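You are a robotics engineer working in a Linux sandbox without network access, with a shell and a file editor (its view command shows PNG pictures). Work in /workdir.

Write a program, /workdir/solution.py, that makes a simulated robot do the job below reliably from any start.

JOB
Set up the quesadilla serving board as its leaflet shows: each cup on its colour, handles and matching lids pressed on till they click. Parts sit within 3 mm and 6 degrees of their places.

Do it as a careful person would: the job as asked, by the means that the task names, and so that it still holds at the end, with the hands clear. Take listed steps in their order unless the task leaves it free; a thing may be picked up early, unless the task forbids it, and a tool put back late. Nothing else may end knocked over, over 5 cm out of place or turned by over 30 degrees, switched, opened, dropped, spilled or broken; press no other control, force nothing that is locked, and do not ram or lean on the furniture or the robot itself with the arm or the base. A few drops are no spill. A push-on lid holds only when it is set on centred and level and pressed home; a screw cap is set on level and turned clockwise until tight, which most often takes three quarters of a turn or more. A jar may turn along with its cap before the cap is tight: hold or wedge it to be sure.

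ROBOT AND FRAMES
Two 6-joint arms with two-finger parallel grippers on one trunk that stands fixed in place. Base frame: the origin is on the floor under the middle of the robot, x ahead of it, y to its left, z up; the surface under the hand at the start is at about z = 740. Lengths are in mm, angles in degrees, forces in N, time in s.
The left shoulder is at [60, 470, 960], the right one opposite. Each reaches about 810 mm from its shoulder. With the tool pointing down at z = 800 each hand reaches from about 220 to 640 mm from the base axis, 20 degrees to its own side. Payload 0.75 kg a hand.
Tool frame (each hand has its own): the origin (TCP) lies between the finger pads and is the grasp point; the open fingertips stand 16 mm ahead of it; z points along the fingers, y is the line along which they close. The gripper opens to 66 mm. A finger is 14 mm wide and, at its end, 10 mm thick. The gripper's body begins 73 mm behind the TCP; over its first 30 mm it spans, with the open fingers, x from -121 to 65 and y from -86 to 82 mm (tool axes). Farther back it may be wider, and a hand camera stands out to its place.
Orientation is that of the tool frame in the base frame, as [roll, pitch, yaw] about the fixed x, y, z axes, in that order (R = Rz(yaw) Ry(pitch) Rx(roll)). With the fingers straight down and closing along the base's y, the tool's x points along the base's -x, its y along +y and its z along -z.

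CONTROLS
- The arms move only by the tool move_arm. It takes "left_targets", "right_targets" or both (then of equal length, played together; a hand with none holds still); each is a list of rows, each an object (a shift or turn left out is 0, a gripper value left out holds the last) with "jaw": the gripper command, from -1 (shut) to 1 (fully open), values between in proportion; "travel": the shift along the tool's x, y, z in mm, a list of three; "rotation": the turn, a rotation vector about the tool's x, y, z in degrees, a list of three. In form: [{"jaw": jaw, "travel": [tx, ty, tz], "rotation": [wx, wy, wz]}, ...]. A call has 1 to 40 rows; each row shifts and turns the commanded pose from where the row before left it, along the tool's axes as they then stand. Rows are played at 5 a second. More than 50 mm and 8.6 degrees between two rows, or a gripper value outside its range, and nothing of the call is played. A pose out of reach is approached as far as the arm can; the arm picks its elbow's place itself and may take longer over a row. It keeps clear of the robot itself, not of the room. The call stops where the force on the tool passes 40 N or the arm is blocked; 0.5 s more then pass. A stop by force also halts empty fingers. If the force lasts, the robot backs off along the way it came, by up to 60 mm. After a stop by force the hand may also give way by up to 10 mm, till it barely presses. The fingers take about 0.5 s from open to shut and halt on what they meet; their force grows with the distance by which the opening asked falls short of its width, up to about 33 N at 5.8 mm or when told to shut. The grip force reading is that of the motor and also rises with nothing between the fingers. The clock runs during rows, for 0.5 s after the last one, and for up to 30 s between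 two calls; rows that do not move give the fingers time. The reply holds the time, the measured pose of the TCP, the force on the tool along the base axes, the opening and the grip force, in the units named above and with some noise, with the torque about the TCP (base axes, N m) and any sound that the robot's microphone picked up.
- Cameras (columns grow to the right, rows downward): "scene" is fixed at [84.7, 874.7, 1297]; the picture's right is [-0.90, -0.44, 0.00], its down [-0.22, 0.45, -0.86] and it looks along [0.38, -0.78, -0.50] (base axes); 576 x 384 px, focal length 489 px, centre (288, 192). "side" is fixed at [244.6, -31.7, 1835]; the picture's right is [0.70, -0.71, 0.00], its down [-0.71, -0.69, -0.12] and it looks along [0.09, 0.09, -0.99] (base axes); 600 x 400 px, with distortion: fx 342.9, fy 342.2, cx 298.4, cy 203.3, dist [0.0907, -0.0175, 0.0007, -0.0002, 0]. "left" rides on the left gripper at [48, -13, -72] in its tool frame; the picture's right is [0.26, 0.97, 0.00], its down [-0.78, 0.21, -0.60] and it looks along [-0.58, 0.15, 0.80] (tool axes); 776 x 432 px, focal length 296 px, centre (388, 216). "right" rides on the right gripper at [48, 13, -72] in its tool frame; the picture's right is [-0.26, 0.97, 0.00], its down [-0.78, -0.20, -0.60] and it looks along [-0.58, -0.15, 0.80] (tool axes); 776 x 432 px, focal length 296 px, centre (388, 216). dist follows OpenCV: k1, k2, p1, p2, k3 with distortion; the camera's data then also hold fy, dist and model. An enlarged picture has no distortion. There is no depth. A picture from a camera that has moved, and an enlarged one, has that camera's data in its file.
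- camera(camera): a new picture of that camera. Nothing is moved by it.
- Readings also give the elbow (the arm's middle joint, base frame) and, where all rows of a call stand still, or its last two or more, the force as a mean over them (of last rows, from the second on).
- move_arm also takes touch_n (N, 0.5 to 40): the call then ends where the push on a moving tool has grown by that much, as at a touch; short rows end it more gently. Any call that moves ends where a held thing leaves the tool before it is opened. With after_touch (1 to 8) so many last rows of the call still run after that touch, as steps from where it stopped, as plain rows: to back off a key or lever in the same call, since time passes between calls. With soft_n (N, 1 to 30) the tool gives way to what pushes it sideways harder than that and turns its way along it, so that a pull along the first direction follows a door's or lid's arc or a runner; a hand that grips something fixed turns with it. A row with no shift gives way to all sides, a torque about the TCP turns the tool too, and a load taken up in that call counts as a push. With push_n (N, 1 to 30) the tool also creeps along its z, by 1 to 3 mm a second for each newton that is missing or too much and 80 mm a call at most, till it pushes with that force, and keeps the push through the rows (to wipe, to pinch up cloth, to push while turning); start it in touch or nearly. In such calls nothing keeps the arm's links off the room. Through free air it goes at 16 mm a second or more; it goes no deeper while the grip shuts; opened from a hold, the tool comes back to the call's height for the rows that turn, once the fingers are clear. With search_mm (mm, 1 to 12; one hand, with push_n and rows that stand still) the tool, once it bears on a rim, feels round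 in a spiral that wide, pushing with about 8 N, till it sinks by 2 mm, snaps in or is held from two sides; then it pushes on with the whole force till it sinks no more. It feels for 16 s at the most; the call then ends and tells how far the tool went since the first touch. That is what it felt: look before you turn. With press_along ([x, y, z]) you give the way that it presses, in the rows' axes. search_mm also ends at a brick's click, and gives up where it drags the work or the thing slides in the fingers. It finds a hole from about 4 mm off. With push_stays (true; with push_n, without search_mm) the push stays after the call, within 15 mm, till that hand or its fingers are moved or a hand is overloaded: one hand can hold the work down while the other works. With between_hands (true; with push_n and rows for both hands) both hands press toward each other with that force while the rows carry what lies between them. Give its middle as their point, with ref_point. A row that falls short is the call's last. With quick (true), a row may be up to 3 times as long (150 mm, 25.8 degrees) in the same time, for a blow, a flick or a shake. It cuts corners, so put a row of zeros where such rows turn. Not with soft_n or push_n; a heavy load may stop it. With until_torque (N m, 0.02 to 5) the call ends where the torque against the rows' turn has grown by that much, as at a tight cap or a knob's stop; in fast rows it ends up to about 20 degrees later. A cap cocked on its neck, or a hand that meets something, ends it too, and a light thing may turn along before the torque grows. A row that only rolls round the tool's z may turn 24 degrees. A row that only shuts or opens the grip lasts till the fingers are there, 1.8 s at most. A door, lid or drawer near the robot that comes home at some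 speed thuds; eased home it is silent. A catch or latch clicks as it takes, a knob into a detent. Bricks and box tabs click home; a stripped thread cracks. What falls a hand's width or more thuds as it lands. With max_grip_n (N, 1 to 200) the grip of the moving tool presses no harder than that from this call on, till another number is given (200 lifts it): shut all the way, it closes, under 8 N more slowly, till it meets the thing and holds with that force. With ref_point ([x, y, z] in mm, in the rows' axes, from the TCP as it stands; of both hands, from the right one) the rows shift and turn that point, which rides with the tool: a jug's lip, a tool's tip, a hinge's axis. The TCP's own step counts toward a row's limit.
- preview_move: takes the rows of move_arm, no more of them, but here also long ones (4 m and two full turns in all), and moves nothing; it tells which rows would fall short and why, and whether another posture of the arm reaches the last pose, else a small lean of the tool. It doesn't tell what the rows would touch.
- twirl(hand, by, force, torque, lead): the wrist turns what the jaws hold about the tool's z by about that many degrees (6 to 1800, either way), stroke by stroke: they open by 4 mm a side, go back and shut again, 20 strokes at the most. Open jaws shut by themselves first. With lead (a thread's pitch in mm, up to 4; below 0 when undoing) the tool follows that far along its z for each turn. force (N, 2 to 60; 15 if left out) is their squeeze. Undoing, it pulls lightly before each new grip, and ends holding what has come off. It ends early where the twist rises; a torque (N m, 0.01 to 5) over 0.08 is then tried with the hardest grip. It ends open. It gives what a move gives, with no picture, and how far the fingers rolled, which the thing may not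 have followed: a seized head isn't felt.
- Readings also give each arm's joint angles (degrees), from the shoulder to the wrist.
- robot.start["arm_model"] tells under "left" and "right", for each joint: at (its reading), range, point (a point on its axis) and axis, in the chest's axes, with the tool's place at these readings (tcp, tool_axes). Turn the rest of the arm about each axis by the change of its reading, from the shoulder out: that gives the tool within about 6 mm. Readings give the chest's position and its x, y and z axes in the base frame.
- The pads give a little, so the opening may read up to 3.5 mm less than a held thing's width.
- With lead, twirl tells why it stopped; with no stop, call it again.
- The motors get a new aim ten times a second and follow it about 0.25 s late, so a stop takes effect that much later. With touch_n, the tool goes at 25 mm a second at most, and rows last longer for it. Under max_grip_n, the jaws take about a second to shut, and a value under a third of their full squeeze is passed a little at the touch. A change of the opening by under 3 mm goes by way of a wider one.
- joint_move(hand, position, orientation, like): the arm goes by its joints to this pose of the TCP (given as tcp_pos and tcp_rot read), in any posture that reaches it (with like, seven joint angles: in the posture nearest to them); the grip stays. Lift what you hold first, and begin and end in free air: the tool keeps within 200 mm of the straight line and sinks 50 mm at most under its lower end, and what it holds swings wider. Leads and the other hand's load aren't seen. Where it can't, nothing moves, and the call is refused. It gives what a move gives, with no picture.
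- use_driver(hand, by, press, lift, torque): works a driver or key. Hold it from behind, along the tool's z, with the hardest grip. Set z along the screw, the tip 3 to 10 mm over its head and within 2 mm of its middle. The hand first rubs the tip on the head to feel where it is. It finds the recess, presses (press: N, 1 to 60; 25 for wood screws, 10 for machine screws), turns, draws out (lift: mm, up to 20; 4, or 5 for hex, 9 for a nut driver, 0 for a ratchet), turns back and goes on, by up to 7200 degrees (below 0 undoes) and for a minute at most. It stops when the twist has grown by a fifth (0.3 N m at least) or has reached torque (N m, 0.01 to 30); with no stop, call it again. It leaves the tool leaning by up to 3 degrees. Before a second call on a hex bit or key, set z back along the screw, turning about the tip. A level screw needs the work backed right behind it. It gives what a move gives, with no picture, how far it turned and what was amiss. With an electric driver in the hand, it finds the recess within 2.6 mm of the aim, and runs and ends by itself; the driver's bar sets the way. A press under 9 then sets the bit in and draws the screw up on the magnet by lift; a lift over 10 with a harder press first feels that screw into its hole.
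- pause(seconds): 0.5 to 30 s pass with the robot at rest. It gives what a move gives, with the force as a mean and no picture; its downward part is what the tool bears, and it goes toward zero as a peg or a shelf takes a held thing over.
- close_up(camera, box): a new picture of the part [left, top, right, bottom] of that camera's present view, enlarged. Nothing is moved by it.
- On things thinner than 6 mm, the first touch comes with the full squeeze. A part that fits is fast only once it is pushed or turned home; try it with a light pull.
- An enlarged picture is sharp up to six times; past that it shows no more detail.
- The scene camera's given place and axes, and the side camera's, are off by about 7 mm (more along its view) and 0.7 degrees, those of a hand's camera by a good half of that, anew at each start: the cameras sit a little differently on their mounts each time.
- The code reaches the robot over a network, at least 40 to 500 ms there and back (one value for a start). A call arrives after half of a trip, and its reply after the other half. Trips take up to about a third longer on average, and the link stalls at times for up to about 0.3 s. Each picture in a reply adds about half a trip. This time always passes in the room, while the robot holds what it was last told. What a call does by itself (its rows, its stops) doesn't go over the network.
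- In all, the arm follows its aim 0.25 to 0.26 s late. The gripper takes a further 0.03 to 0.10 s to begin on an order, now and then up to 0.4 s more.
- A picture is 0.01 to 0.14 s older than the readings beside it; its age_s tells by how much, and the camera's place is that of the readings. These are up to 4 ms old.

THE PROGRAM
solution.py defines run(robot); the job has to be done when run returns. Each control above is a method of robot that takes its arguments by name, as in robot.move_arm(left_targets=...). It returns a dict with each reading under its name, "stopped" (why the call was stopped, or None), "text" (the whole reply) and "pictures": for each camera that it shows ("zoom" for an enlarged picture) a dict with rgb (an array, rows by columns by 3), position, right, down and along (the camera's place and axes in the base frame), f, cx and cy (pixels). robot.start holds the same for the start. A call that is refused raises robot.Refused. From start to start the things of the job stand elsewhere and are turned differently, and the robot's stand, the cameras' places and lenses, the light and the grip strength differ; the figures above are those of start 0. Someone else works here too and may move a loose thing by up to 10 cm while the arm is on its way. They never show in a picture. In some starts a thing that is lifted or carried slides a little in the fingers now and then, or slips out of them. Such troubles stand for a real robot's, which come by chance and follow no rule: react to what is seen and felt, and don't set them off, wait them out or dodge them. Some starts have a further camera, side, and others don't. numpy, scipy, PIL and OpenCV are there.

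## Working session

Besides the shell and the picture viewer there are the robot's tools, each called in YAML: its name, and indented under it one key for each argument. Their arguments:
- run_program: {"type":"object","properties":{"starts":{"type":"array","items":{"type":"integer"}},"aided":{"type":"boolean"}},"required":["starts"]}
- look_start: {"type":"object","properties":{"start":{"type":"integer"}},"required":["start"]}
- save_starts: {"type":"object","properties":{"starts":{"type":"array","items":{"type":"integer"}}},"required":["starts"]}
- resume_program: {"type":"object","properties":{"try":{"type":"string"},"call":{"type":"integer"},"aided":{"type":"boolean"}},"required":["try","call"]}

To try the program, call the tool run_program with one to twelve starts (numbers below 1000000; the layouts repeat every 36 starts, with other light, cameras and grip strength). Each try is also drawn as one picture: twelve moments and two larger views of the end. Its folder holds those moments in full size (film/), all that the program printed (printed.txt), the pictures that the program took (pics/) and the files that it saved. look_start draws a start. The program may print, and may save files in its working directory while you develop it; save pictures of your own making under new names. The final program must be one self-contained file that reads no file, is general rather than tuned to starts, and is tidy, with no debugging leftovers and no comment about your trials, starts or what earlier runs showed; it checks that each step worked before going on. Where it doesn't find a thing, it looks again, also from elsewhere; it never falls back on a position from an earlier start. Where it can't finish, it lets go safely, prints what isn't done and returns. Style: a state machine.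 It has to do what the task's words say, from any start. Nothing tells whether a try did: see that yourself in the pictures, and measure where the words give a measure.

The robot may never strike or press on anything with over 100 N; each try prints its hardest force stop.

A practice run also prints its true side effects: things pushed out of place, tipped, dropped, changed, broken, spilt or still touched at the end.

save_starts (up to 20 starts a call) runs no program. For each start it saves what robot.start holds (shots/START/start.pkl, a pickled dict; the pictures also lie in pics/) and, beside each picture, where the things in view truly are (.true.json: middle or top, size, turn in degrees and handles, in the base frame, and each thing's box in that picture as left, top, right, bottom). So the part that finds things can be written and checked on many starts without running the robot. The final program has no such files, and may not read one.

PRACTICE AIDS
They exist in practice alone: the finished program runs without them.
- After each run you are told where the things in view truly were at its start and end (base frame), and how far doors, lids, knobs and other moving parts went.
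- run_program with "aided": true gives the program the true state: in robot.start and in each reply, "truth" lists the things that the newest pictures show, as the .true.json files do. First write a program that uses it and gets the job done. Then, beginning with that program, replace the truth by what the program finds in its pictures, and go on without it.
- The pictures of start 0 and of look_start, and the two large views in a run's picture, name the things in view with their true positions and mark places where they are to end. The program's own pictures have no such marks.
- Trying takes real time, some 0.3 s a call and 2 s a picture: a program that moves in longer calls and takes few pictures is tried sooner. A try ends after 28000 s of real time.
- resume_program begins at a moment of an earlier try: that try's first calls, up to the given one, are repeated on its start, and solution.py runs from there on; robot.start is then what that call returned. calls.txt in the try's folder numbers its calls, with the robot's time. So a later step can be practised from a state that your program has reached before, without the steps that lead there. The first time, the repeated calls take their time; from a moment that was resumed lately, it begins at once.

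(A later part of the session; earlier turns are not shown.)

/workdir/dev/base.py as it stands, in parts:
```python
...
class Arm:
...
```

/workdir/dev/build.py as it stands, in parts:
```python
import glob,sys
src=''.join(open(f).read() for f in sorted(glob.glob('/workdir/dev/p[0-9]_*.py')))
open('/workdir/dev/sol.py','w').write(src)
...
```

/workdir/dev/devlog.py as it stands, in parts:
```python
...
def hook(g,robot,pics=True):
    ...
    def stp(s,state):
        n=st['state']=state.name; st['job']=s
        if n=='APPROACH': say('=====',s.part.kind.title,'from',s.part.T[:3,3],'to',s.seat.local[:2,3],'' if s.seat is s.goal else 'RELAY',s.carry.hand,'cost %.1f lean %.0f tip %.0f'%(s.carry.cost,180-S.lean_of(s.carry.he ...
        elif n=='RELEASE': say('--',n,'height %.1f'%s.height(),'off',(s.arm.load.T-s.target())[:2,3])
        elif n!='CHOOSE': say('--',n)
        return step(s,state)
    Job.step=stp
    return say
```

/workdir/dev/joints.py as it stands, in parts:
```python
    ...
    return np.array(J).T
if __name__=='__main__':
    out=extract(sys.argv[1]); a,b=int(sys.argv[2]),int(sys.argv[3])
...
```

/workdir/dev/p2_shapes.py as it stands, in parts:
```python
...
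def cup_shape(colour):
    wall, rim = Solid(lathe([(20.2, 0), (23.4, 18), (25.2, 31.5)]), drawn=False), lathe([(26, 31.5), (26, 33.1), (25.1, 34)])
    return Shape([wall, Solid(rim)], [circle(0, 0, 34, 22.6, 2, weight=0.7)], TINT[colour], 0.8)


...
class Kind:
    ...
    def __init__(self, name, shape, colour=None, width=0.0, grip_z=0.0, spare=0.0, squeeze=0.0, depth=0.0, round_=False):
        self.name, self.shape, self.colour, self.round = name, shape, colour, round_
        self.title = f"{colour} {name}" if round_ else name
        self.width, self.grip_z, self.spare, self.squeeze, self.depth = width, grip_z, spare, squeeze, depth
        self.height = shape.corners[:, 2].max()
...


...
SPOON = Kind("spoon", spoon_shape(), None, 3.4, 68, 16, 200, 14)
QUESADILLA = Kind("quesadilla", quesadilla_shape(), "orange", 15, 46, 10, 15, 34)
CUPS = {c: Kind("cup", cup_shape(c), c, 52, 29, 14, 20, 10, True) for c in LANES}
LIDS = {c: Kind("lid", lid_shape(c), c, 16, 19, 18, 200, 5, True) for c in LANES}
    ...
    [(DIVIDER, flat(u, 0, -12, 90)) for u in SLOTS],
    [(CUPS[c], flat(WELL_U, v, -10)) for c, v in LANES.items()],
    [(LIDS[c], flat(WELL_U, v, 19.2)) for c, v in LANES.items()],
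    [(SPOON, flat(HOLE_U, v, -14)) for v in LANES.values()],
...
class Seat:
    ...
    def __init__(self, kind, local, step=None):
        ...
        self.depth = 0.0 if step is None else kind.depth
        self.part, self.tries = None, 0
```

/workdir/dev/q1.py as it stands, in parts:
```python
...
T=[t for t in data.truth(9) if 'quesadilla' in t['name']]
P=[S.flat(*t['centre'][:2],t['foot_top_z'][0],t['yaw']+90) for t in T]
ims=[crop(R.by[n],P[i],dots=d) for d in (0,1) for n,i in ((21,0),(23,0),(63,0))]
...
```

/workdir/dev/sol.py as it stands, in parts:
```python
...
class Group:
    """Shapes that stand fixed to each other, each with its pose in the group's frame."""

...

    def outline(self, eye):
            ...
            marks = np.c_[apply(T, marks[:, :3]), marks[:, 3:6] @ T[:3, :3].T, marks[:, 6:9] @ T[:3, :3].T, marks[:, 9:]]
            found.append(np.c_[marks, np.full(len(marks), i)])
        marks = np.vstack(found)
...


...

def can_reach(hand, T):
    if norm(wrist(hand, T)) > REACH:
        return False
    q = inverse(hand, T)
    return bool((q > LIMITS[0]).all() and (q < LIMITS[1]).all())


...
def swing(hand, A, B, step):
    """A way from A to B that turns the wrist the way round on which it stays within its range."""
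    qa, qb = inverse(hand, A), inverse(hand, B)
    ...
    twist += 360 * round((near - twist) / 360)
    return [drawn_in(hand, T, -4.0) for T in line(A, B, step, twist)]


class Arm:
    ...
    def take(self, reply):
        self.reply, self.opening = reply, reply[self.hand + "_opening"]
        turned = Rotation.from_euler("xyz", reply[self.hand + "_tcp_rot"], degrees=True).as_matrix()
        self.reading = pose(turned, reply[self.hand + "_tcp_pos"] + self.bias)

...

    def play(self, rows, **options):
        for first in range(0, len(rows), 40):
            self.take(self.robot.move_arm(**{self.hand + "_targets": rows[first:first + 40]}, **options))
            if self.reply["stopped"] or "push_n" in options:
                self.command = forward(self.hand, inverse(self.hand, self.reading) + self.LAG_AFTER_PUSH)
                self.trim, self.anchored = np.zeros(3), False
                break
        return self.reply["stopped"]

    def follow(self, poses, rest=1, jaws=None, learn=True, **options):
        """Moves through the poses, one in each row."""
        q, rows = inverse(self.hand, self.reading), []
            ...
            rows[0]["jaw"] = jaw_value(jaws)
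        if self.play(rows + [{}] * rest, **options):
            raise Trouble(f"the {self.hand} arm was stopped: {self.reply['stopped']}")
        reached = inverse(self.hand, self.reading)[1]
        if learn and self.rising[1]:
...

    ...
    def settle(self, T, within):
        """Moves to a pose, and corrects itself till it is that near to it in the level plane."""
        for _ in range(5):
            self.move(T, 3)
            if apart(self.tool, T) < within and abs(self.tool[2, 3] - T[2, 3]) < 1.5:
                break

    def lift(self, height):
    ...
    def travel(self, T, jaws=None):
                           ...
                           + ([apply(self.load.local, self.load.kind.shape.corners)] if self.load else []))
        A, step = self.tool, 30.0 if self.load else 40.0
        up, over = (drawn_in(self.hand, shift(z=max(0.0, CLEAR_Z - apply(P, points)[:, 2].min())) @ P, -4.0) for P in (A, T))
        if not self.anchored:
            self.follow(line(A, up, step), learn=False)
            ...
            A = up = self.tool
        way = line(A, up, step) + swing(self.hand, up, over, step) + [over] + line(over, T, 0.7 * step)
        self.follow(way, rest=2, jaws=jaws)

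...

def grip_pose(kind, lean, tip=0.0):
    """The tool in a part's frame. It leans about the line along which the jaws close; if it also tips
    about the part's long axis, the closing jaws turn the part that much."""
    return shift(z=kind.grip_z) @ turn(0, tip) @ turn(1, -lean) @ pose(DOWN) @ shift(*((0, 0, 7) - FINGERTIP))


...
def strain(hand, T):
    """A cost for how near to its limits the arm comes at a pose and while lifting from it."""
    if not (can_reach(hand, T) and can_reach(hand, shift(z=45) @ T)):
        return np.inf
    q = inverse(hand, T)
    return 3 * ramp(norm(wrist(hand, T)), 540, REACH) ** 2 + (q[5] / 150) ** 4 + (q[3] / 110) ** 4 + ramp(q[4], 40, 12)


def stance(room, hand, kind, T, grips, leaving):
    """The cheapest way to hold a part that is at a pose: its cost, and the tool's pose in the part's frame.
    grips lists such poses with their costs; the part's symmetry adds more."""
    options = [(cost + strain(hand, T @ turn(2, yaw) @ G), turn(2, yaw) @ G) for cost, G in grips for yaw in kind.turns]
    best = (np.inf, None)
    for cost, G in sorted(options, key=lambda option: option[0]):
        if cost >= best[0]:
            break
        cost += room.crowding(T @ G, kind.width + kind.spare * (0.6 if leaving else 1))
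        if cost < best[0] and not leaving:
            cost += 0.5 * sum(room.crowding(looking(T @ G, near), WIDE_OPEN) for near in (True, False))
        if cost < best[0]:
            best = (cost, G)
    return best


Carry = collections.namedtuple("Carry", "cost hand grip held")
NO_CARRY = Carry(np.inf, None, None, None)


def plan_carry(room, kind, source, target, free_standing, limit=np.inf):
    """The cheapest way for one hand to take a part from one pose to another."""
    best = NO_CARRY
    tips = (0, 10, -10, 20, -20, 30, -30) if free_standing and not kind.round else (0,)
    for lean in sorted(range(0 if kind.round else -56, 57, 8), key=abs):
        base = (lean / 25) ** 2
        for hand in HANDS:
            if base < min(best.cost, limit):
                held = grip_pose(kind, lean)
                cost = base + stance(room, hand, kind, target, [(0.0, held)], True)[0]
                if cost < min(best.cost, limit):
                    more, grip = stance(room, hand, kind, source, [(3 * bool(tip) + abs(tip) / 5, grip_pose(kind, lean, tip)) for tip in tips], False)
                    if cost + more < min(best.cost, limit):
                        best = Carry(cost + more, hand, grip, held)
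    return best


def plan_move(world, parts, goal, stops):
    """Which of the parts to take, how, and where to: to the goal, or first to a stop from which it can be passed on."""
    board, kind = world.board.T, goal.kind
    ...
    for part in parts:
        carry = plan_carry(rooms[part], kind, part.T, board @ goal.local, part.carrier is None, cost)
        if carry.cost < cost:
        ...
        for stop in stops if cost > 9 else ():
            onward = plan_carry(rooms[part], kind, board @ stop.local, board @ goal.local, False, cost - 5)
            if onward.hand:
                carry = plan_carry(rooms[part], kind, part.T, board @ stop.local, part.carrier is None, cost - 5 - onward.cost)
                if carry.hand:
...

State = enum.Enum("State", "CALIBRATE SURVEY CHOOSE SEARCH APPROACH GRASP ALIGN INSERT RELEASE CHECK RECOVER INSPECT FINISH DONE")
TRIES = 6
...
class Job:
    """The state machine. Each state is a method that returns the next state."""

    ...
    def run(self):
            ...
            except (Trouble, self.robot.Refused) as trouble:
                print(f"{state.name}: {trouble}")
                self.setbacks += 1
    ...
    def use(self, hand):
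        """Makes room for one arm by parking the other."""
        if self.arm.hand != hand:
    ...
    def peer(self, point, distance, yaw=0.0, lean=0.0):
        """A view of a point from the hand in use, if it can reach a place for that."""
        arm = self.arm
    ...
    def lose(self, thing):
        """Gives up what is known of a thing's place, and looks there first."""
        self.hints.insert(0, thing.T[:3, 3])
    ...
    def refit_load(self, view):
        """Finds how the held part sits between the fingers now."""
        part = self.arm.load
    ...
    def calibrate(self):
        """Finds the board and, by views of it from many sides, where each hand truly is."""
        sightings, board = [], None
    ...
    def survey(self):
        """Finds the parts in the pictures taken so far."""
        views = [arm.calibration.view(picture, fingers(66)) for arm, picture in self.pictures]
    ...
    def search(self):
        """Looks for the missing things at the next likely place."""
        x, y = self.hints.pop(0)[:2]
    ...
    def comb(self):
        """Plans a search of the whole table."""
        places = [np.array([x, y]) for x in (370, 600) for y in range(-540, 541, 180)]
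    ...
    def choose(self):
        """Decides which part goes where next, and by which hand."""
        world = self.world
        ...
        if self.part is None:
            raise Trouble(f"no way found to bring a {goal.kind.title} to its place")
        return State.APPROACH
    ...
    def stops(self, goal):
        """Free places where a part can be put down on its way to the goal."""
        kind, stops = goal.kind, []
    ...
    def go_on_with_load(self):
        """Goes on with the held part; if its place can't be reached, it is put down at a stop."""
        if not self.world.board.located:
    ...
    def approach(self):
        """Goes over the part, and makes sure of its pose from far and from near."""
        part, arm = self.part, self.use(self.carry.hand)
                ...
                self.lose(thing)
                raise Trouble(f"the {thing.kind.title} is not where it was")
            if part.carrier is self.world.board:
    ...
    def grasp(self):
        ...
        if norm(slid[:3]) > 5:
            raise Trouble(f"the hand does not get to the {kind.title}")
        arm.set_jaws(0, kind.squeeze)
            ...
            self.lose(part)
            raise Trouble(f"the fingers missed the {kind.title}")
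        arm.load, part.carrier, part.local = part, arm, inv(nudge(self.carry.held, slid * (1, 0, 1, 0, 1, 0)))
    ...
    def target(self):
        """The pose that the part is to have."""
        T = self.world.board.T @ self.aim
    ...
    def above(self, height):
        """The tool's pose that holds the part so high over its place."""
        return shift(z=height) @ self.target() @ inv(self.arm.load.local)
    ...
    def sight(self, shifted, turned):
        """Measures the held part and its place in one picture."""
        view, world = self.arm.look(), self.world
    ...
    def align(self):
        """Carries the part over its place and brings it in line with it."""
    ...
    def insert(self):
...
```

View /tmp/m.png

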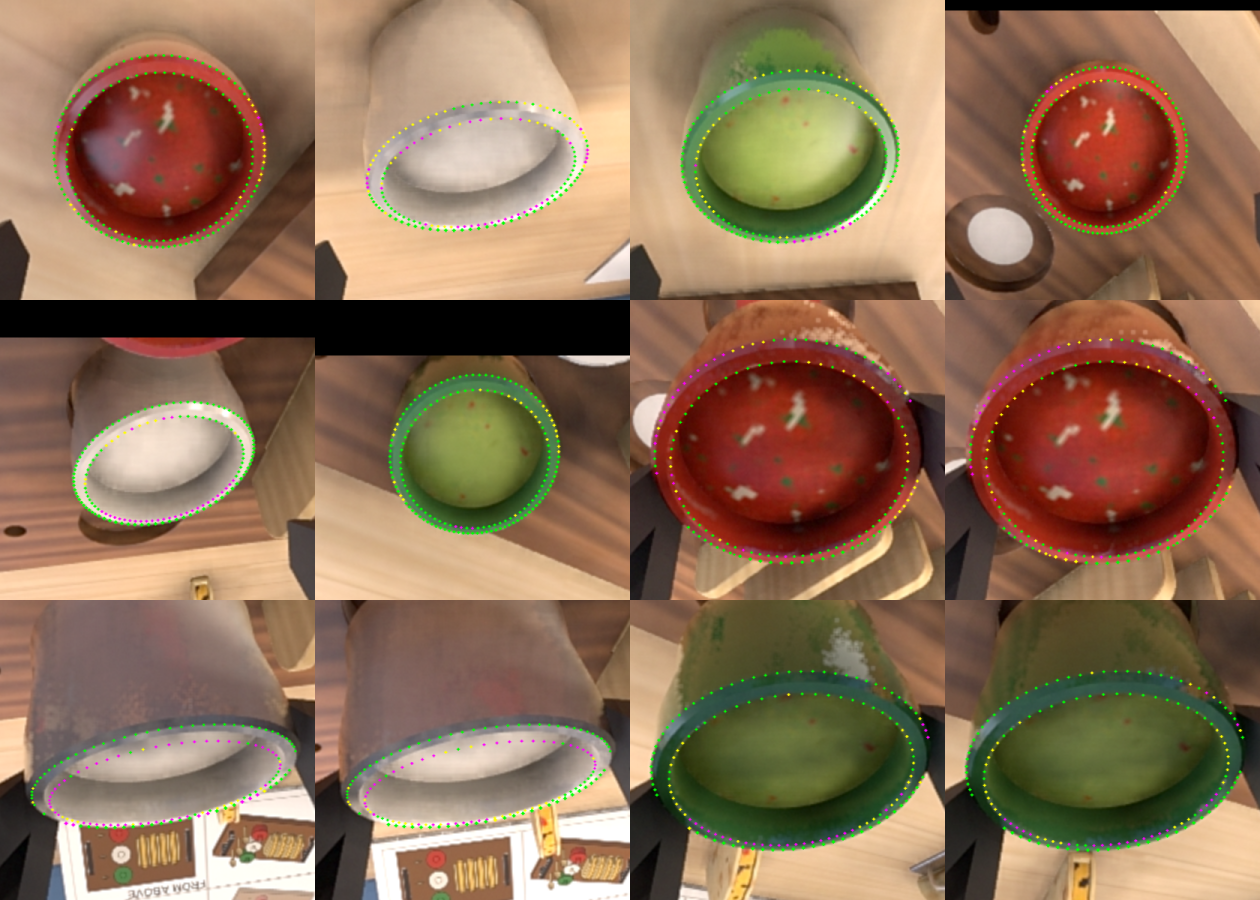

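```bash
cd /workdir/dev; mkdir -p old; cp p*.py old/; python - <<'E'
def sub(path,*pairs):
    s=open(path).read()
    for a,b in pairs:
        assert s.count(a)==1,(path,a,s.count(a))
        s=s.replace(a,b)
    open(path,'w').write(s)
sub('p2_shapes.py',
 ('''Solid(lathe([(20.2, 0), (23.4, 18), (25.2, 31.5)]), drawn=False), lathe([(26, 31.5), (26, 33.1), (25.1, 34)])
    return Shape([wall, Solid(rim)], [circle(0, 0, 34, 22.6, 2, weight=0.7)], TINT[colour], 0.8)''',
  '''lathe([(20.2, 0), (23.4, 18), (25.2, 31.8)]), lathe([(26, 31.8), (26, 32.7), (25.1, 33.6)])
    return Shape([Solid(wall, drawn=False), Solid(rim)], [circle(0, 0, 33.6, 22.8, 2, weight=0.7)], TINT[colour], 0.8)'''),
 ('c, 52, 29, 14, 20, 10, True','c, 52, 29, 14, 20, 9, True'),('flat(WELL_U, v, -10)','flat(WELL_U, v, -9)'),('v, 19.2)','v, 19.5)'),
 ('self.part, self.tries = None, 0','self.part, self.tries, self.correction = None, 0, 0.0'),
 ('"orange", 15, 46, 10, 15, 34','"orange", 15, 44, 10, 15, 34'))
sub('p1_geom.py',
 ('each with its pose in the group\'s frame."""','each with its pose in the group\'s frame. The first counts most."""'),
 ('''            found.append(np.c_[marks, np.full(len(marks), i)])''','''            found.append(np.c_[marks[:, :12], marks[:, 12] * (0.4 if i else 1), np.full(len(marks), i)])'''))
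sub('p4_arm.py',
 ('''def can_reach(hand, T):
    if norm(wrist(hand, T)) > REACH:
        return False
    q = inverse(hand, T)
    return bool((q > LIMITS[0]).all() and (q < LIMITS[1]).all())
''','''def within_limits(q, slack=0.0):
    return bool((q > LIMITS[0] - slack).all() and (q < LIMITS[1] + slack).all())


def can_reach(hand, T):
    return norm(wrist(hand, T)) < REACH and within_limits(inverse(hand, T))
'''),
 ('''    """A way from A to B that turns the wrist the way round on which it stays within its range."""''',
  '''    """A way from A to B that keeps a held part upright, or else one on which all joints turn evenly."""'''),
 ('''    return [drawn_in(hand, T, -4.0) for T in line(A, B, step, twist)]
''','''    way = [drawn_in(hand, T, -4.0) for T in line(A, B, step, twist)]
    joints = np.array([qa] + [inverse(hand, T) for T in way])
    if within_limits(joints, 3.5) and np.abs(np.diff(joints, axis=0)).max() < 30:
        return way
    return [forward(hand, q) for q in np.linspace(qa, qb, len(way) + 2)[1:]]
'''),
 ('''    def play(self, rows, **options):
        for first in range(0, len(rows), 40):
            self.take(self.robot.move_arm(**{self.hand + "_targets": rows[first:first + 40]}, **options))
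            if self.reply["stopped"] or "push_n" in options:
                self.command = forward(self.hand, inverse(self.hand, self.reading) + self.LAG_AFTER_PUSH)
                self.trim, self.anchored = np.zeros(3), False
                break
        return self.reply["stopped"]
''','''    def play(self, rows, **options):
        """Plays rows; returns why they were cut short, if they were."""
        for first in range(0, len(rows), 40):
            self.take(self.robot.move_arm(**{self.hand + "_targets": rows[first:first + 40]}, **options))
            stopped = self.reply["stopped"] or ("out of reach" if "out of reach" in self.reply["text"] else None)
            if stopped or "push_n" in options:
                self.command = forward(self.hand, inverse(self.hand, self.reading) + self.LAG_AFTER_PUSH)
                self.trim, self.anchored = np.zeros(3), False
                return stopped
        return None
'''),
 ('''        if self.play(rows + [{}] * rest, **options):
            raise Trouble(f"the {self.hand} arm was stopped: {self.reply['stopped']}")
''','''        stopped = self.play(rows + [{}] * rest, **options)
        if stopped or norm((aim - self.reading)[:3, 3]) > 35:
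            raise Trouble(f"the {self.hand} arm did not get there: {stopped or 'it is held back'}")
'''),
 ('''        """Moves to a pose, and corrects itself till it is that near to it in the level plane."""
        for _ in range(5):
            self.move(T, 3)
            if apart(self.tool, T) < within and abs(self.tool[2, 3] - T[2, 3]) < 1.5:
                break
''','''        """Comes down to a pose, and corrects itself till it is that near to it, without rising again."""
        for _ in range(4):
            self.move(T, 2.5)
            too_high = (self.tool - T)[2, 3]
            if apart(self.tool, T) < within and too_high < within + 0.7:
                break
            T = shift(z=min(0.0, too_high - 0.3)) @ T
'''),
 ('''        A, step = self.tool, 30.0 if self.load else 40.0
        up, over = (drawn_in(self.hand, shift(z=max(0.0, CLEAR_Z - apply(P, points)[:, 2].min())) @ P, -4.0) for P in (A, T))
''','''
        def raised(P):
            return drawn_in(self.hand, shift(z=max(0.0, CLEAR_Z - apply(P, points)[:, 2].min())) @ P, -4.0)

        A, step = self.tool, 30.0 if self.load else 40.0
        up, over = raised(A), raised(T)
'''),
 ('''        way = line(A, up, step) + swing(self.hand, up, over, step) + [over] + line(over, T, 0.7 * step)
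        self.follow(way, rest=2, jaws=jaws)''','''        across = [raised(P) for P in swing(self.hand, up, over, step)]
        self.follow(line(A, up, step) + across + [over] + line(over, T, 0.7 * step), rest=2, jaws=jaws)'''),
)
sub('p5_plan.py',
 ('''def grip_pose(kind, lean, tip=0.0):
    """The tool in a part's frame. It leans about the line along which the jaws close; if it also tips
    about the part's long axis, the closing jaws turn the part that much."""
    return shift(z=kind.grip_z) @ turn(0, tip) @ turn(1, -lean) @ pose(DOWN) @ shift(*((0, 0, 7) - FINGERTIP))
''','''Grip = collections.namedtuple("Grip", "cost pose opening")
Carry = collections.namedtuple("Carry", "cost hand grip held")
NO_GRIP, NO_CARRY = Grip(np.inf, None, None), Carry(np.inf, None, None, None)
PADS = shift(*FINGERTIP - (0, 0, 7))


def grip_on(kind, lean, twist=0.0):
    """A way to grip a part, with the tool's pose in the part's frame. The tool leans about the line along
    which the jaws close. If it is also twisted about the upright, the closing jaws turn the part that much."""
    G = flat(0, 0, kind.grip_z, twist) @ turn(1, -lean) @ pose(DOWN) @ inv(PADS)
    return Grip(2.0 * bool(twist) + (twist / 18) ** 2, G, kind.width + kind.spare + 0.6 * abs(twist))


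def letting_go(kind, held):
    return Grip(0.0, held, kind.width + 0.6 * kind.spare)
'''),
 ('''    if not (can_reach(hand, T) and can_reach(hand, shift(z=45) @ T)):
        return np.inf
''','''    if not (can_reach(hand, T) and can_reach(hand, shift(z=45) @ T)
            and within_limits(inverse(hand, drawn_in(hand, shift(z=105) @ T)), 3.0)):
        return np.inf
'''),
)
s=open('p5_plan.py').read()
a=s.index('def stance'); b=s.index('def plan_move')
s=s[:a]+'''def stance(room, hand, kind, T, grips, leaving):
    """The cheapest of the grips on a part that is at a pose; the part's symmetry adds more of them."""
    options = [Grip(cost + strain(hand, T @ turn(2, yaw) @ G), turn(2, yaw) @ G, opening)
               for cost, G, opening in grips for yaw in kind.turns]
    best = NO_GRIP
    for cost, G, opening in sorted(options, key=lambda option: option.cost):
        if cost >= best.cost:
            break
        cost += room.crowding(T @ G, opening)
        if cost < best.cost and not leaving:
            cost += 0.5 * sum(room.crowding(looking(T @ G, near), WIDE_OPEN) for near in (True, False))
        if cost < best.cost:
            best = Grip(cost, G, opening)
    return best


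def plan_carry(room, kind, source, target, twists=(0,), limit=np.inf):
    """The cheapest way for one hand to take a part from one pose to another."""
    best = NO_CARRY
    for lean in sorted(range(0 if kind.round else -56, 57, 8), key=abs):
        base, held = (lean / 25) ** 2, grip_on(kind, lean).pose
        for hand in HANDS:
            if base < min(best.cost, limit):
                cost = base + stance(room, hand, kind, target, [letting_go(kind, held)], True).cost
                if cost < min(best.cost, limit):
                    grip = stance(room, hand, kind, source, [grip_on(kind, lean, twist) for twist in twists], False)
                    if cost + grip.cost < min(best.cost, limit):
                        best = Carry(cost + grip.cost, hand, grip, held)
    return best


def twists_of(world, part):
    """How far a part can be turned where it stands."""
    if part.carrier or part.kind.round:
        return (0,)
    return [0] + [twist for twist in (12, -12, 24, -24, 36, -36, 48, -48) if world.is_free(part, part.T @ turn(2, twist))]


'''+s[b:]
s=s.replace("board @ goal.local, part.carrier is None, cost)","board @ goal.local, twists_of(world, part), cost)")
s=s.replace("board @ goal.local, False, cost - 5)","board @ goal.local, limit=cost - 5)")
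s=s.replace("board @ stop.local, part.carrier is None, cost - 5 - onward.cost)","board @ stop.local, twists_of(world, part), cost - 5 - onward.cost)")
open('p5_plan.py','w').write(s)
E
cat > p7_job.py <<'E'


# ---------------------------------------------------------------- the job

State = enum.Enum("State", "CALIBRATE SURVEY CHOOSE SEARCH APPROACH GRASP ALIGN INSERT RELEASE CHECK RECOVER INSPECT FINISH DONE")
TRIES, SETBACKS = 8, 60
FOUND = 0.45
CALIBRATION_SIGHTS = ((230, -50, 5), (220, 0, 35), (200, 100, 15), (210, 45, 28), (190, 10, 12))
SURVEY_SIGHTS = ((620, 70, 0), (640, 270, 0), (480, 290, 0), (330, 270, 0), (430, 250, 90))


class Job:
    """The state machine. Each state is a method that returns the next state."""

    def __init__(self, robot):
        self.robot, self.world = robot, World()
        self.arms = {hand: Arm(robot, hand) for hand in HANDS}
        self.arm = self.arms["right"]
        self.seats = [Seat(kind, local, n) for n, step in enumerate(LEAFLET_STEPS) for kind, local in step]
        self.pictures, self.hints = [], []
        self.goal = self.seat = self.part = self.carry = self.aim = None
        self.calibrated = self.unchecked = False
        self.setbacks = self.inspections = 0

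    def run(self):
        state = State.CALIBRATE
        while state is not State.DONE:
            try:
                state = self.step(state)
            except (Trouble, self.robot.Refused) as trouble:
                print(f"{state.name}: {trouble}")
                self.setbacks += 1
                state = State.DONE if state is State.FINISH else State.RECOVER if self.setbacks < SETBACKS else State.FINISH

    def step(self, state):
        return getattr(self, state.name.lower())()

    # ---- looking

    def use(self, hand):
        """Makes room for one arm by parking the other."""
        if self.arm.hand != hand:
            self.arm.travel(parked(self.arm.hand))
        self.arm = self.arms[hand]
        return self.arm

    def peer(self, point, distance, yaw=0.0, lean=0.0):
        """A view of a point from the hand in use, if it can reach a place for that."""
        arm = self.arm
        T = peering(arm.hand, point, distance, yaw, lean)
        if T is None:
            return None
        arm.travel(T, None if arm.load else WIDE_OPEN)
        view = arm.look()
        view.blockers += [(arm.load.kind.shape, arm.load.T)] if arm.load else []
        return view

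    def lose(self, thing):
        """Gives up what is known of a thing's place, and looks there first."""
        self.hints.insert(0, thing.T[:3, 3])
        if thing is self.world.board:
            self.world.board_yaw = yaw_of(thing.T)
        thing.carrier = thing.local = None

    def refit(self, thing, view, shifted, turned):
        """Corrects the pose of a thing on the table by a view, or finds that it has gone."""
        fit = self.world.fit_standing(view, thing, thing.T, shifted, turned)
        if fit.support < FOUND:
            self.world.mistaken.append((thing.kind, thing.T))
            self.lose(thing)
            raise Trouble(f"the {thing.kind.title} is not where it was")
        thing.put(fit.T)

    def refit_load(self, view):
        """Finds how the held part sits between the fingers now."""
        part, fits = self.arm.load, []
        for slide in (1.0, 5.0):
            spread = about(view.tool @ PADS, part.T, [slide, 0.4, slide, 1.0, 1.4 * slide, 0.8])
            spread[5] *= not part.kind.round
            fits.append(self.world.fit([view], part, part.T, spread))
        fit = fits[fits[1].support > fits[0].support + 0.08]
        if fit.support > 0.35:
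            part.put(fit.T, self.arm)

    # ---- finding the things

    def calibrate(self):
        """Finds the board and, by views of it from many sides, where each hand truly is."""
        self.pictures, sightings, board = [], [], None
        for arm in self.arms.values():
            arm.anchor()
        for hand in HANDS:
            arm, side = self.use(hand), SIDE[hand]
            first = (400, (40, 160, -80)[self.setbacks % 3], BOARD_Z) if board is None else board[:3, 3]
            for yaw in (45, -20, 90):
                if self.peer(first, 320, yaw * side, 14) and arm.calibration.fit_mount(arm.picture, round(arm.opening)):
                    break
            view = arm.calibration.view(arm.picture, fingers(round(arm.opening)))
            if board is None:
                board = sweep_board(view, Plan(200, 640, -340, 340, 3.0), np.arange(0, 360, 4), BOARD.shape.marks)[0][1]
            board = self.sight_board(view, board, sightings)
            for x, y, yaw in SURVEY_SIGHTS:
                point = (x, board[1, 3] + y * side - 40 * (side < 0), TABLE_Z)
                if self.peer(point, 300, yaw * side - heading(hand, point), 8 * (x > 600)):
                    self.pictures.append((arm, arm.picture))
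        self.world.board.put(board)
        self.calibrated = True
        return State.SURVEY

    def sight_board(self, view, board, sightings):
        """Adds the sightings of the arm in use, beginning with the given view; returns the board's pose."""
        arm, count, misses = self.arm, 0, 0
        for sight in (None,) + CALIBRATION_SIGHTS:
            view = self.peer(board[:3, 3], sight[0], sight[1] * SIDE[arm.hand], sight[2]) if sight else view
            if view:
                self.pictures.append((arm, arm.picture))
                spread = np.array([8, 8, 8, 2.5, 2.5, 2.5]) * (0.4 if count else 1)
                fit = track([view], BOARD.shape, board, about(view.tool, board, spread))
                if fit.support < 0.6:
                    misses += 1
                else:
                    sightings.append(Sighting(arm.calibration, view, fit))
                    board, misfit = calibrate([each.calibration for each in self.arms.values()], sightings, board)
                    count += 1
            if misses > 1 or count and misfit.max() > 3:
                raise Trouble("the views of the board do not agree")
        if count < 3:
            raise Trouble(f"the {arm.hand} hand sees too little of the board")
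        return board

    def survey(self):
        """Finds the parts in the pictures taken so far."""
        views = [arm.calibration.view(picture, fingers(round(WIDE_OPEN))) for arm, picture in self.pictures]
        middle = self.world.board.T[1, 3]
        self.hints = self.world.find(views, Plan(220, 780, middle - 540, middle + 440, 3.0))
        return State.CHOOSE

    def search(self):
        """Looks for the missing things at the next likely place."""
        x, y = self.hints.pop(0)[:2]
        if not self.arm.load and y * SIDE[self.arm.hand] < (-110 if x < 520 else -30):
            self.use("left" if y > 0 else "right")
        views = [self.peer((x, y, TABLE_Z), 330, yaw, 10) for yaw in (-50, 50)]
        views = [view for view in views if view]
        if views:
            self.world.find(views, Plan(max(x - 260, 200), min(x + 260, 780), y - 260, y + 260, 3.0))
        return State.CHOOSE

    def comb(self):
        """Plans a search of the whole table."""
        places = [np.array([x, y]) for x in (370, 600) for y in range(-540, 541, 180)]
        self.hints = sorted(places, key=lambda place: (place[1] * SIDE[self.arm.hand] < 0, abs(place[1])))

    # ---- deciding

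    def choose(self):
        """Decides which part goes where next, and by which hand."""
        world = self.world
        if not world.missing():
            self.hints = []
        if self.hints:
            return State.SEARCH
        if self.arm.load:
            return self.go_on_with_load()
        if self.unchecked and world.board.located:
            return State.CHECK
        due = [seat for seat in self.seats if not seat.part and seat.tries < TRIES and not self.lacks_cup(seat)]
        if not due:
            return State.INSPECT
        due = [seat for seat in due if seat.step == due[0].step]
        seated = [seat.part for seat in self.seats]
        loose = [part for part in world.things(*seated) if any(part.kind is seat.kind for seat in due)]
        ready = [seat for seat in due if any(part.kind is seat.kind for part in loose)]
        if not ready or not world.board.located:
            for seat in due:
                seat.tries += TRIES // 2
            self.comb()
            return State.CHOOSE
        gaps = {seat: [apart(world.board.T @ seat.local, part.T) for part in loose] for seat in ready}
        self.goal = goal = max(ready, key=lambda seat: (min(gaps[seat]) < 12, sum(gaps[seat])))
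        loose = [part for part in loose if part.kind is goal.kind]
        loose = [part for part in loose if apart(part.T, world.board.T @ goal.local) < 12] or loose
        self.part, self.carry, self.seat = plan_move(world, loose, goal, self.stops(goal))
        if self.part is None:
            raise Trouble(f"no way found to bring a {goal.kind.title} to its place")
        return State.APPROACH

    def cup_under(self, seat):
        return next(other for other in self.seats if other.kind is CUPS[seat.kind.colour]).part

    def lacks_cup(self, seat):
        return seat.kind.name == "lid" and not self.cup_under(seat)

    def stops(self, goal):
        """Free places where a part can be put down on its way to the goal."""
        kind, stops = goal.kind, []
        if kind in (DIVIDER, SPOON, QUESADILLA):
            stops += [seat for seat in self.seats if seat.kind is kind and seat is not goal]
        if kind.colour:
            stops += [Seat(kind, flat(u, v, 0, yaw)) for u, v in ((-85, -72), (-85, 72), (-40, -72), (-40, 72))
                      for yaw in ((0,) if kind is not HANDLE else (0, 30, -30))]
        return [stop for stop in stops if self.world.is_free(Thing(kind), self.world.board.T @ stop.local)]

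    def delivery(self, seat):
        """The grip with which the held part can be brought to a seat."""
        part = self.arm.load
        return stance(Room(self.world.things(part)), self.arm.hand, part.kind, self.world.board.T @ seat.local,
                      [letting_go(part.kind, inv(part.local))], True)

    def go_on_with_load(self):
        """Goes on with the held part; if its place can't be reached, it is put down at a stop."""
        if not self.world.board.located:
            self.goal.tries += TRIES // 2
            self.comb()
            return State.CHOOSE if self.goal.tries < TRIES else State.FINISH
        for seat in ([self.seat] if self.goal.tries < TRIES else []) + self.stops(self.goal):
            grip = self.delivery(seat)
            if grip is not NO_GRIP:
                self.seat, self.aim = seat, seat.local @ shift(seat.correction) @ grip.pose @ self.arm.load.local
                return State.ALIGN
        return State.FINISH

    # ---- taking a part

    def approach(self):
        """Goes over the part, and makes sure of its pose from far and from near."""
        part, arm, grip = self.part, self.use(self.carry.hand), self.carry.grip.pose
        planned = part.T
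        arm.travel(looking(part.T @ grip, False), WIDE_OPEN)
        for near in (False, True):
            if near:
                arm.move(looking(part.T @ grip, True), 14, rest=2)
            view = arm.look()
            self.refit(part.carrier or part, view, *((1.5, 1.2) if near else (5, 4)))
            if part.carrier is self.world.board:
                fit = self.world.fit([view], part, part.T, [2, 2, 0, 0, 0, 0 if part.kind.round else 2])
                part.put(fit.T, part.carrier)
            if apart(part.T, planned) > 12:
                return State.CHOOSE
        return State.GRASP

    def grasp(self):
        arm, part, grip = self.arm, self.part, self.carry.grip
        kind, T = part.kind, part.T @ grip.pose
        arm.move(shift(z=12) @ T @ shift(z=-8), 4, jaws=grip.opening, rest=2)
        arm.move(shift(z=5) @ T, 6)
        arm.settle(T, 1.8)
        slid = offset(grip.pose, inv(part.T) @ arm.tool)
        if norm(slid[:3]) > 5:
            raise Trouble(f"the hand does not get to the {kind.title}")
        arm.set_jaws(0, kind.squeeze)
        if not arm.holds(kind):
            arm.play([{}] * 5)
        if not arm.holds(kind):
            self.lose(part)
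            raise Trouble(f"the fingers missed the {kind.title}")
        arm.load, part.carrier, part.local = part, arm, inv(nudge(self.carry.held, slid * (1, 0, 1, 0, 1, 0)))
        arm.lift(45)
        if not arm.holds(kind):
            raise Trouble(f"the {kind.title} has left the fingers")
        return State.CHOOSE

    # ---- placing it

    def target(self):
        """The pose that the part is to have."""
        T = self.world.board.T @ self.aim
        if self.seat.depth and self.seat.kind.name == "lid":
            T[:2, 3] = self.cup_under(self.seat).T[:2, 3]
        return T

    def above(self, height):
        """The tool's pose that holds the part so high over its place."""
        return shift(z=height) @ self.target() @ inv(self.arm.load.local)

    def height(self):
        return self.arm.load.T[2, 3] - self.target()[2, 3]

    def sight(self, shifted, turned):
        """Measures the held part and its place in one picture."""
        arm, world = self.arm, self.world
        if not arm.holds(arm.load.kind):
            raise Trouble(f"the {arm.load.kind.title} has left the fingers")
        view = arm.look()
        self.refit_load(view)
        self.refit(world.board, view, shifted, turned)
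        if self.seat.depth and self.seat.kind.name == "lid":
            cup = self.cup_under(self.seat)
            fit = world.fit([view], cup, cup.T, [0.7, 0.7, 0, 0, 0, 0])
            if fit.support > FOUND and fit.seen > 15:
                cup.put(fit.T, world.board)

    def align(self):
        """Carries the part over its place and brings it in line with it."""
        arm, board, depth = self.arm, self.world.board, self.seat.depth
        top = apply(board.T, self.world.shape(board).corners)[:, 2].max()
        arm.travel(self.above(max(top + 8 - self.target()[2, 3], depth + 26)))
        self.sight(3, 2)
        arm.move(self.above(depth + 11), 8)
        self.sight(1, 0.6)
        arm.move(self.above(depth + 6), 3)
        return State.INSERT

    def insert(self):
        """Lowers the part into its place and, if it is of that sort, presses it home."""
        kind = self.seat.kind
        if self.seat.depth and kind.clicks:
            self.press_on()
        elif self.seat.depth and kind in (DIVIDER, SPOON):
            self.push_in()
        else:
            self.set_down()
        if not -9 < self.height() < 4:
            raise Trouble(f"the {kind.title} does not go down into its place")
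        return State.RELEASE

    def enter(self):
        """Lowers the part till it is just in its seat, or rests lightly on the rim."""
        self.arm.settle(self.above(self.seat.depth + 3), 1.0)
        self.arm.move(self.above(self.seat.depth - 3.5), 1.5, learn=False)

    def feel(self, force):
        return self.arm.press(force, search_mm=3 + min(self.goal.tries, 4) / 2)

    def push_in(self):
        self.enter()
        self.arm.press(3)
        if self.height() > 4:
            self.feel(7)

    def press_on(self):
        arm = self.arm
        self.enter()
        clicked = arm.clicked() or self.feel(14)
        if not clicked and self.height() < 3 and apart(arm.load.T, self.target()) < 3:
            clicked = arm.press(22)
        if not clicked:
            raise Trouble(f"the {self.seat.kind.title} did not click")

    def set_down(self):
        arm, depth = self.arm, self.seat.depth
        if depth:
            arm.settle(self.above(depth + 3), 1.3)
        if depth > 20:
            arm.move(self.above(13), 4)
            self.sight(0.7, 0.4)
        arm.move(self.above(4), 2.5)
        arm.settle(self.above(1), 0.9)
        if self.height() > 3.5:
            arm.press(3)
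        if self.height() > 3.5:
            self.feel(6)

    def release(self):
        arm, part, seat = self.arm, self.arm.load, self.seat
        arm.set_jaws(letting_go(part.kind, None).opening)
        part.put(self.target(), self.world.board)
        arm.load, self.unchecked, T = None, True, arm.tool
        if seat is self.goal and part.kind.clicks:
            seat.part = part
        arm.lift(32)
        arm.move(looking(T, False), 15, jaws=WIDE_OPEN, rest=2, learn=False)
        return State.CHECK

    # ---- checking

    def check(self):
        """Looks whether the part has stayed where it was put."""
        part, seat, arm = self.part, self.seat, self.arm
        view, point = None, part.T[:3, 3]
        if part.kind is QUESADILLA or apart(arm.tool, part.T) > 60 or self.setbacks != self.setbacks_at_release:
            view = self.peer(point, 190, -heading(arm.hand, point))
        view = view or arm.look()
        self.refit(self.world.board, view, 2, 1)
        self.unchecked = False
        if not self.measure(view, part) and not seat.part:
            self.lose(part)
            raise Trouble(f"the {part.kind.title} has not stayed where it was put")
        if seat is self.goal and not seat.part:
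            if self.is_in_place(part, seat):
                seat.part = part
            else:
                seat.tries += 1
                seat.correction -= 0.7 * offset(seat.local, part.local)[0] * (part.kind is QUESADILLA)
        return State.CHOOSE

    def measure(self, view, part):
        """Corrects the pose of a part on the board; tells whether it was seen there."""
        tilt = 1.5 * (part.kind is SPOON)
        shifted = 3.0 if part.kind is QUESADILLA else 1.5 if part.kind.round else 0.8
        fit = self.world.fit([view], part, part.T, [shifted, shifted, 0.5, tilt, tilt, 0 if part.kind.round else 2.5])
        if fit.support > FOUND:
            part.put(fit.T, self.world.board)
        return fit.support > 0.35

    def is_in_place(self, part, seat):
        """Whether a part is well within its bounds. After many tries, merely within them will do."""
        error = min((offset(seat.local @ turn(2, yaw), part.local) for yaw in (0, 180)), key=lambda e: norm(e[3:]))
        bound = 3.0 if seat.tries > 3 or part.kind is not QUESADILLA else 2.0
        return norm(error[:2]) < bound and (part.kind.round or norm(error[3:]) < 2 * bound)

    def recover(self):
        """After a setback: gets the hand clear, and notes a part that it has lost."""
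        arm, part = self.arm, self.arm.load
        if self.goal:
            self.goal.tries += 1
        arm.play([{}] * 2)
        if part and not arm.holds(part.kind):
            self.lose(part)
            arm.load = None
        if not arm.load and arm.opening < WIDE_OPEN - 8:
            arm.set_jaws(arm.opening + 8)
        arm.anchored = False
        if arm.tool[2, 3] < CLEAR_Z + 20:
            arm.lift(40)
        return State.CHOOSE if self.calibrated else State.CALIBRATE

    def inspect(self):
        return State.FINISH

    def finish(self):
        """Puts down what is still held, takes the hands away and tells what isn't done."""
        arm = self.arm
        for seat in self.seats:
            if not seat.part:
                print(f"Not done: a {seat.kind.title} is not in its place.")
        if arm.load:
            for _ in range(4):
                arm.press(3)
            arm.set_jaws(arm.opening + 12)
            arm.load = None
            arm.lift(40)
        arm.travel(parked(arm.hand))
        return State.DONE


def run(robot):
    Job(robot).run()
E
python - <<'E'
def sub(path,*pairs):
    s=open(path).read()
    for a,b in pairs:
        assert s.count(a)==1,(path,a,s.count(a))
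        s=s.replace(a,b)
    open(path,'w').write(s)
sub('p7_job.py',
 ('''        if part.kind is QUESADILLA or apart(arm.tool, part.T) > 60 or self.setbacks != self.setbacks_at_release:
            view = self.peer(point, 190, -heading(arm.hand, point))
        view = view or arm.look()
''','''        if part.kind is QUESADILLA or arm.tool[2, 3] > point[2] + 150 or apart(arm.tool, part.T) > 70:
            view = self.peer(point, 190, -heading(arm.hand, point))
        view = view or arm.look()
'''))
sub('p2_shapes.py',('''        self.title = f"{colour} {name}" if round_ else name
''','''        self.title, self.clicks = f"{colour} {name}" if round_ else name, name in ("handle", "lid")
'''))
sub('devlog.py',("'cost %.1f lean %.0f tip %.0f'%(s.carry.cost,180-S.lean_of(s.carry.held),np.degrees(np.arcsin(abs(s.carry.grip[2,1])))))","'cost %.1f lean %.0f open %.0f'%(s.carry.cost,180-S.lean_of(s.carry.held),s.carry.grip.opening))"),
 ("        return step(s,state)\n","""        r=step(s,state)
        if n=='CHECK': say('checked',s.part.kind.title,min((S.offset(s.seat.local@S.turn(2,a),s.part.local) for a in (0,180)),key=lambda e:S.norm(e[3:]) if not s.part.kind.round else 0),'ok' if s.seat.part else 'NOT OK')
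        return r
"""))
E
python build.py x1.py
cat > tworld.py <<'E'
import sys,time; sys.path.insert(0,'/workdir/dev')
from sol import *; import data, sol as S
np.set_printoptions(suppress=True,precision=1,linewidth=200)
def world(s):
    T=data.truth(s); b=[t for t in T if 'board' in t['name']][0]; W=World()
    W.board.put(flat(*b['centre'][:2],764,b['yaw']))
    d=np.array([t['centre'][:2]+[t['yaw']] for t in T if t['name']=='divider']).mean(0)
    W.rack.put(flat(d[0],d[1],740,d[2]))
    def put(kind,T): next(p for p in W.parts if p.kind is kind and p.local is None).put(T)
    for t in T:
        if t['name']=='toasted quesadilla': put(QUESADILLA,flat(*t['centre'][:2],t['foot_top_z'][0],t['yaw']+90))
        for n,c in (('salsa','red'),('sour','white'),('guac','green')):
            if t['name'].startswith(n): put(CUPS[c],flat(*t['centre'][:2],740))
    return W
class R: start={h+k:v for h in HANDS for k,v in (('_opening',66),('_tcp_rot',[180,0,180]),('_tcp_pos',np.array([400,0,1000.])))}
if __name__=='__main__':
  for s in map(int,sys.argv[1:]):
    J=Job(R); J.world=W=world(s); t=time.time(); out=[]
    W.missing=lambda:[]
    while True:
        due=[x for x in J.seats if not x.part and x.tries<TRIES]
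        if not due: break
        if not any(p.kind is due[0].kind and p.local is not None and p not in [x.part for x in J.seats] for p in W.parts):
            p=next(p for p in W.parts if p.kind is due[0].kind and p.local is None); p.put(W.board.T@due[0].local,W.board); due[0].part=p; continue
        try: J.choose()
        except Trouble as e: out.append(J.goal.kind.name[0]+'--'); J.goal.tries=99; continue
        c=J.carry; k=J.part.kind; A=J.part.T@c.grip.pose
        J.arm=J.arms[c.hand]; J.arm.load=J.part; J.part.carrier=J.arm; J.part.local=inv(c.held); g=J.delivery(J.seat); J.arm.load=None
        B=W.board.T@J.seat.local@g.pose
        a,b=(drawn_in(c.hand,shift(z=100)@P,-4) for P in (A,B)); way=swing(c.hand,a,b,30)
        tilt=max(lean_of(P@inv(c.held)) for P in way)
        out.append('%s%s%d/%.0f%s%s%s'%(k.name[0].upper(),c.hand[0],180-lean_of(c.held),c.cost,'t%.0f'%((c.grip.opening-k.width-k.spare)/.6) if c.grip.opening>k.width+k.spare else '','>' if J.seat is not J.goal else '','~%d'%tilt if tilt>1 else ''))
        J.part.put(W.board.T@J.seat.local,W.board)
        if J.seat is J.goal: J.seat.part=J.part
    print(s,W.board.T[:2,3],' '.join(out),'%.0fs'%(time.time()-t),flush=True)
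E
export OMP_NUM_THREADS=1 OPENBLAS_NUM_THREADS=1; (python tworld.py 0 1 2 3 4 5 6 7 8 9 > /tmp/a 2>&1 & python tworld.py 10 11 12 13 14 15 16 17 18 19 > /tmp/b 2>&1; wait); cat /tmp/a /tmp/b
```

```text
1645 lines
0 [411. 115.] Dl0/0 Dl0/0 Dl7/0 Dl7/0 Dl0/0 Cr16/1 Cr24/4~9 Cr24/1 Sl24/2 Sl40/3 Sl48/6~59 Ql0/1 Ql0/1 Ql0/1 Ql40/13t24 5s
1 [389. -75.] Dl40/12 Dl16/3~11 Dl7/1 Dl7/0 Dl0/0 Cr0/0 Cr24/2 Cr0/0 Sr32/3 Sr40/5 Sl40/5 Ql32/7~39 Ql16/4 Ql16/3 Ql32/5 5s
2 [381. -93.] d-- Dl24/5 Dl16/2 Dl7/1 Dl0/0 Cr0/0 Cr32/2 Cr0/0 Sr32/3 Sr40/6~1 Sl40/6~39 Qr32/6~47 Ql16/5 Ql16/3 Ql24/4 5s
3 [395. -80.] Dl40/10 Dl16/4~12 Dl16/2 Dl7/1 Dl0/0 Cr0/0 Cr16/1 Cr0/0 Sr32/2 Sr40/5 Sl40/6~39 Qr32/5 Ql16/5 Ql32/5 Ql32/11t24 6s
4 [386. 115.] Dl0/0 Dl7/0 Dl7/0 Dl7/0 Dl0/0 Cl24/2 Cl24/1 Cr24/1 Sl32/2 Sl48/6~7 Sl48/6~60 Ql0/1 Ql0/1 Ql24/5 Ql32/10t24 4s
5 [398.  77.] Dl0/0 Dl0/0 Dl0/0 Dl0/0 Dl0/0 Cr7/0 Cr24/1 Cr24/1 Sl32/2 Sl16/1 Sl24/2 Ql0/1 Ql0/1 Ql0/1 Ql16/3 2s
6 [412.  18.] Dl7/1 Dl0/0 Dl0/0 Dl0/0 Dl0/0 Cr16/1 Cr0/0 Cr16/1 Sl40/6~33 Sl32/3 Sl24/2 Ql0/2 Ql16/3 Ql40/7 Qr24/3> Ql0/1 5s
7 [388. 127.] Dl0/0 Dl0/0 Dl0/0 Dl0/0 Dl0/0 Cr16/0 Cr32/3 Cl24/2 Sl24/1 Sl32/2 Sl40/4~40 Ql0/1 Ql0/1 Ql0/1 Ql16/5 3s
8 [424.  83.] Dl0/0 Dl0/0 Dl0/0 Dl0/0 Dl0/0 Cr7/0 Cl40/5 Cr24/2 Sl32/3 Sl24/2 Sl16/1 Ql0/1 Ql0/2 Ql7/2 Ql32/13t36 5s
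9 [425.  54.] Dl7/0 Dl0/0 Dl0/0 Dl0/0 Dl0/0 Cr7/0 Cr40/6 Cr24/1 Sl40/4~35 Sl32/2 Sl32/2 Ql0/1 Ql7/2 Ql16/3 Ql48/15t24 5s
10 [399. -68.] Dl32/7 Dl16/3 Dl7/1 Dl7/0 Dl0/0 Cr0/0 Cr24/1 Cr16/1 Sr32/2 Sr40/4 Sl40/5 Ql32/6 Ql16/4 Ql16/3 Ql32/5 5s
11 [379.  26.] Dl0/0 Dl0/0 Dl0/0 Dl0/0 Dl0/0 Cr32/3 Cr7/0 Cr7/1 Sl32/4 Sl24/2 Sl24/2 Ql0/1 Ql16/3 Ql16/8t12~2 Ql32/9t24 6s
12 [388. -94.] d-- Dl24/5~13 Dl16/2 Dl7/1 Dl7/0 Cr0/0 Cr0/0 Cr0/0 Sr32/3 Sr48/7 Sl48/6 Ql40/8 Ql24/6 Qr40/13t24~21 Ql48/17t36~29 10s
13 [392.  23.] Dl7/0 Dl0/0 Dl0/0 Dl0/0 Dl0/0 Cr24/1 Cr16/1 Cr7/0 Sl40/4 Sl32/2 Sl24/2 Ql0/1 Ql0/1 Ql32/8t12 Ql32/10t24 5s
14 [396.  14.] d-- Dl32/8~45 Dl16/3 Dl7/1 Dl7/0 Cr32/3 Cr16/1 Cr16/2 Sl0/0 Sl7/0 Sl24/1 Ql7/0> Qr0/1 Ql24/6 Ql16/4 Ql7/3 6s
15 [404.  29.] Dl7/0 Dl0/0 Dl0/0 Dl0/0 Dl0/0 Cr24/2 Cr7/0 Cr16/1 Sl40/5~34 Sl32/2 Sl24/2 Ql0/2 Ql16/4 Ql32/10t24 Ql40/13t24 8s
16 [387.  12.] Dl7/0 Dl0/0 Dl0/0 Dl0/0 Dl0/0 Cr7/1 Cr0/0 Cr0/0 Sl40/5~36 Sl32/3 Sl24/2 Ql0/2 Ql0/1 Ql0/1 Ql24/4 3s
17 [376.  32.] Dl0/0 Dl0/0 Dl0/0 Dl0/0 Dl0/0 Cr0/0 Cr7/0 Cr16/0 Sl32/3 Sl24/2 Sl24/2 Ql0/1 Ql0/1 Ql16/4 Ql32/7 3s
18 [389. -28.] Dl16/2 Dl7/1 Dl7/0 Dl0/0 Dl0/0 Cr0/0 Cr7/0 Cr7/0 Sr40/4 Sl40/4~37 Sl32/3 Ql16/3 Ql24/5 Ql32/10t24 Qr40/13t24~24 9s
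19 [ 434. -129.] d-- d-- d-- Dl24/5~30 Dl16/4~12 Cr24/1 Cr7/1 Cr0/0 Sr24/2 Sr40/4 Sr48/7 Qr32/3 Qr32/7 Ql32/8~43 Ql32/6 5s
```

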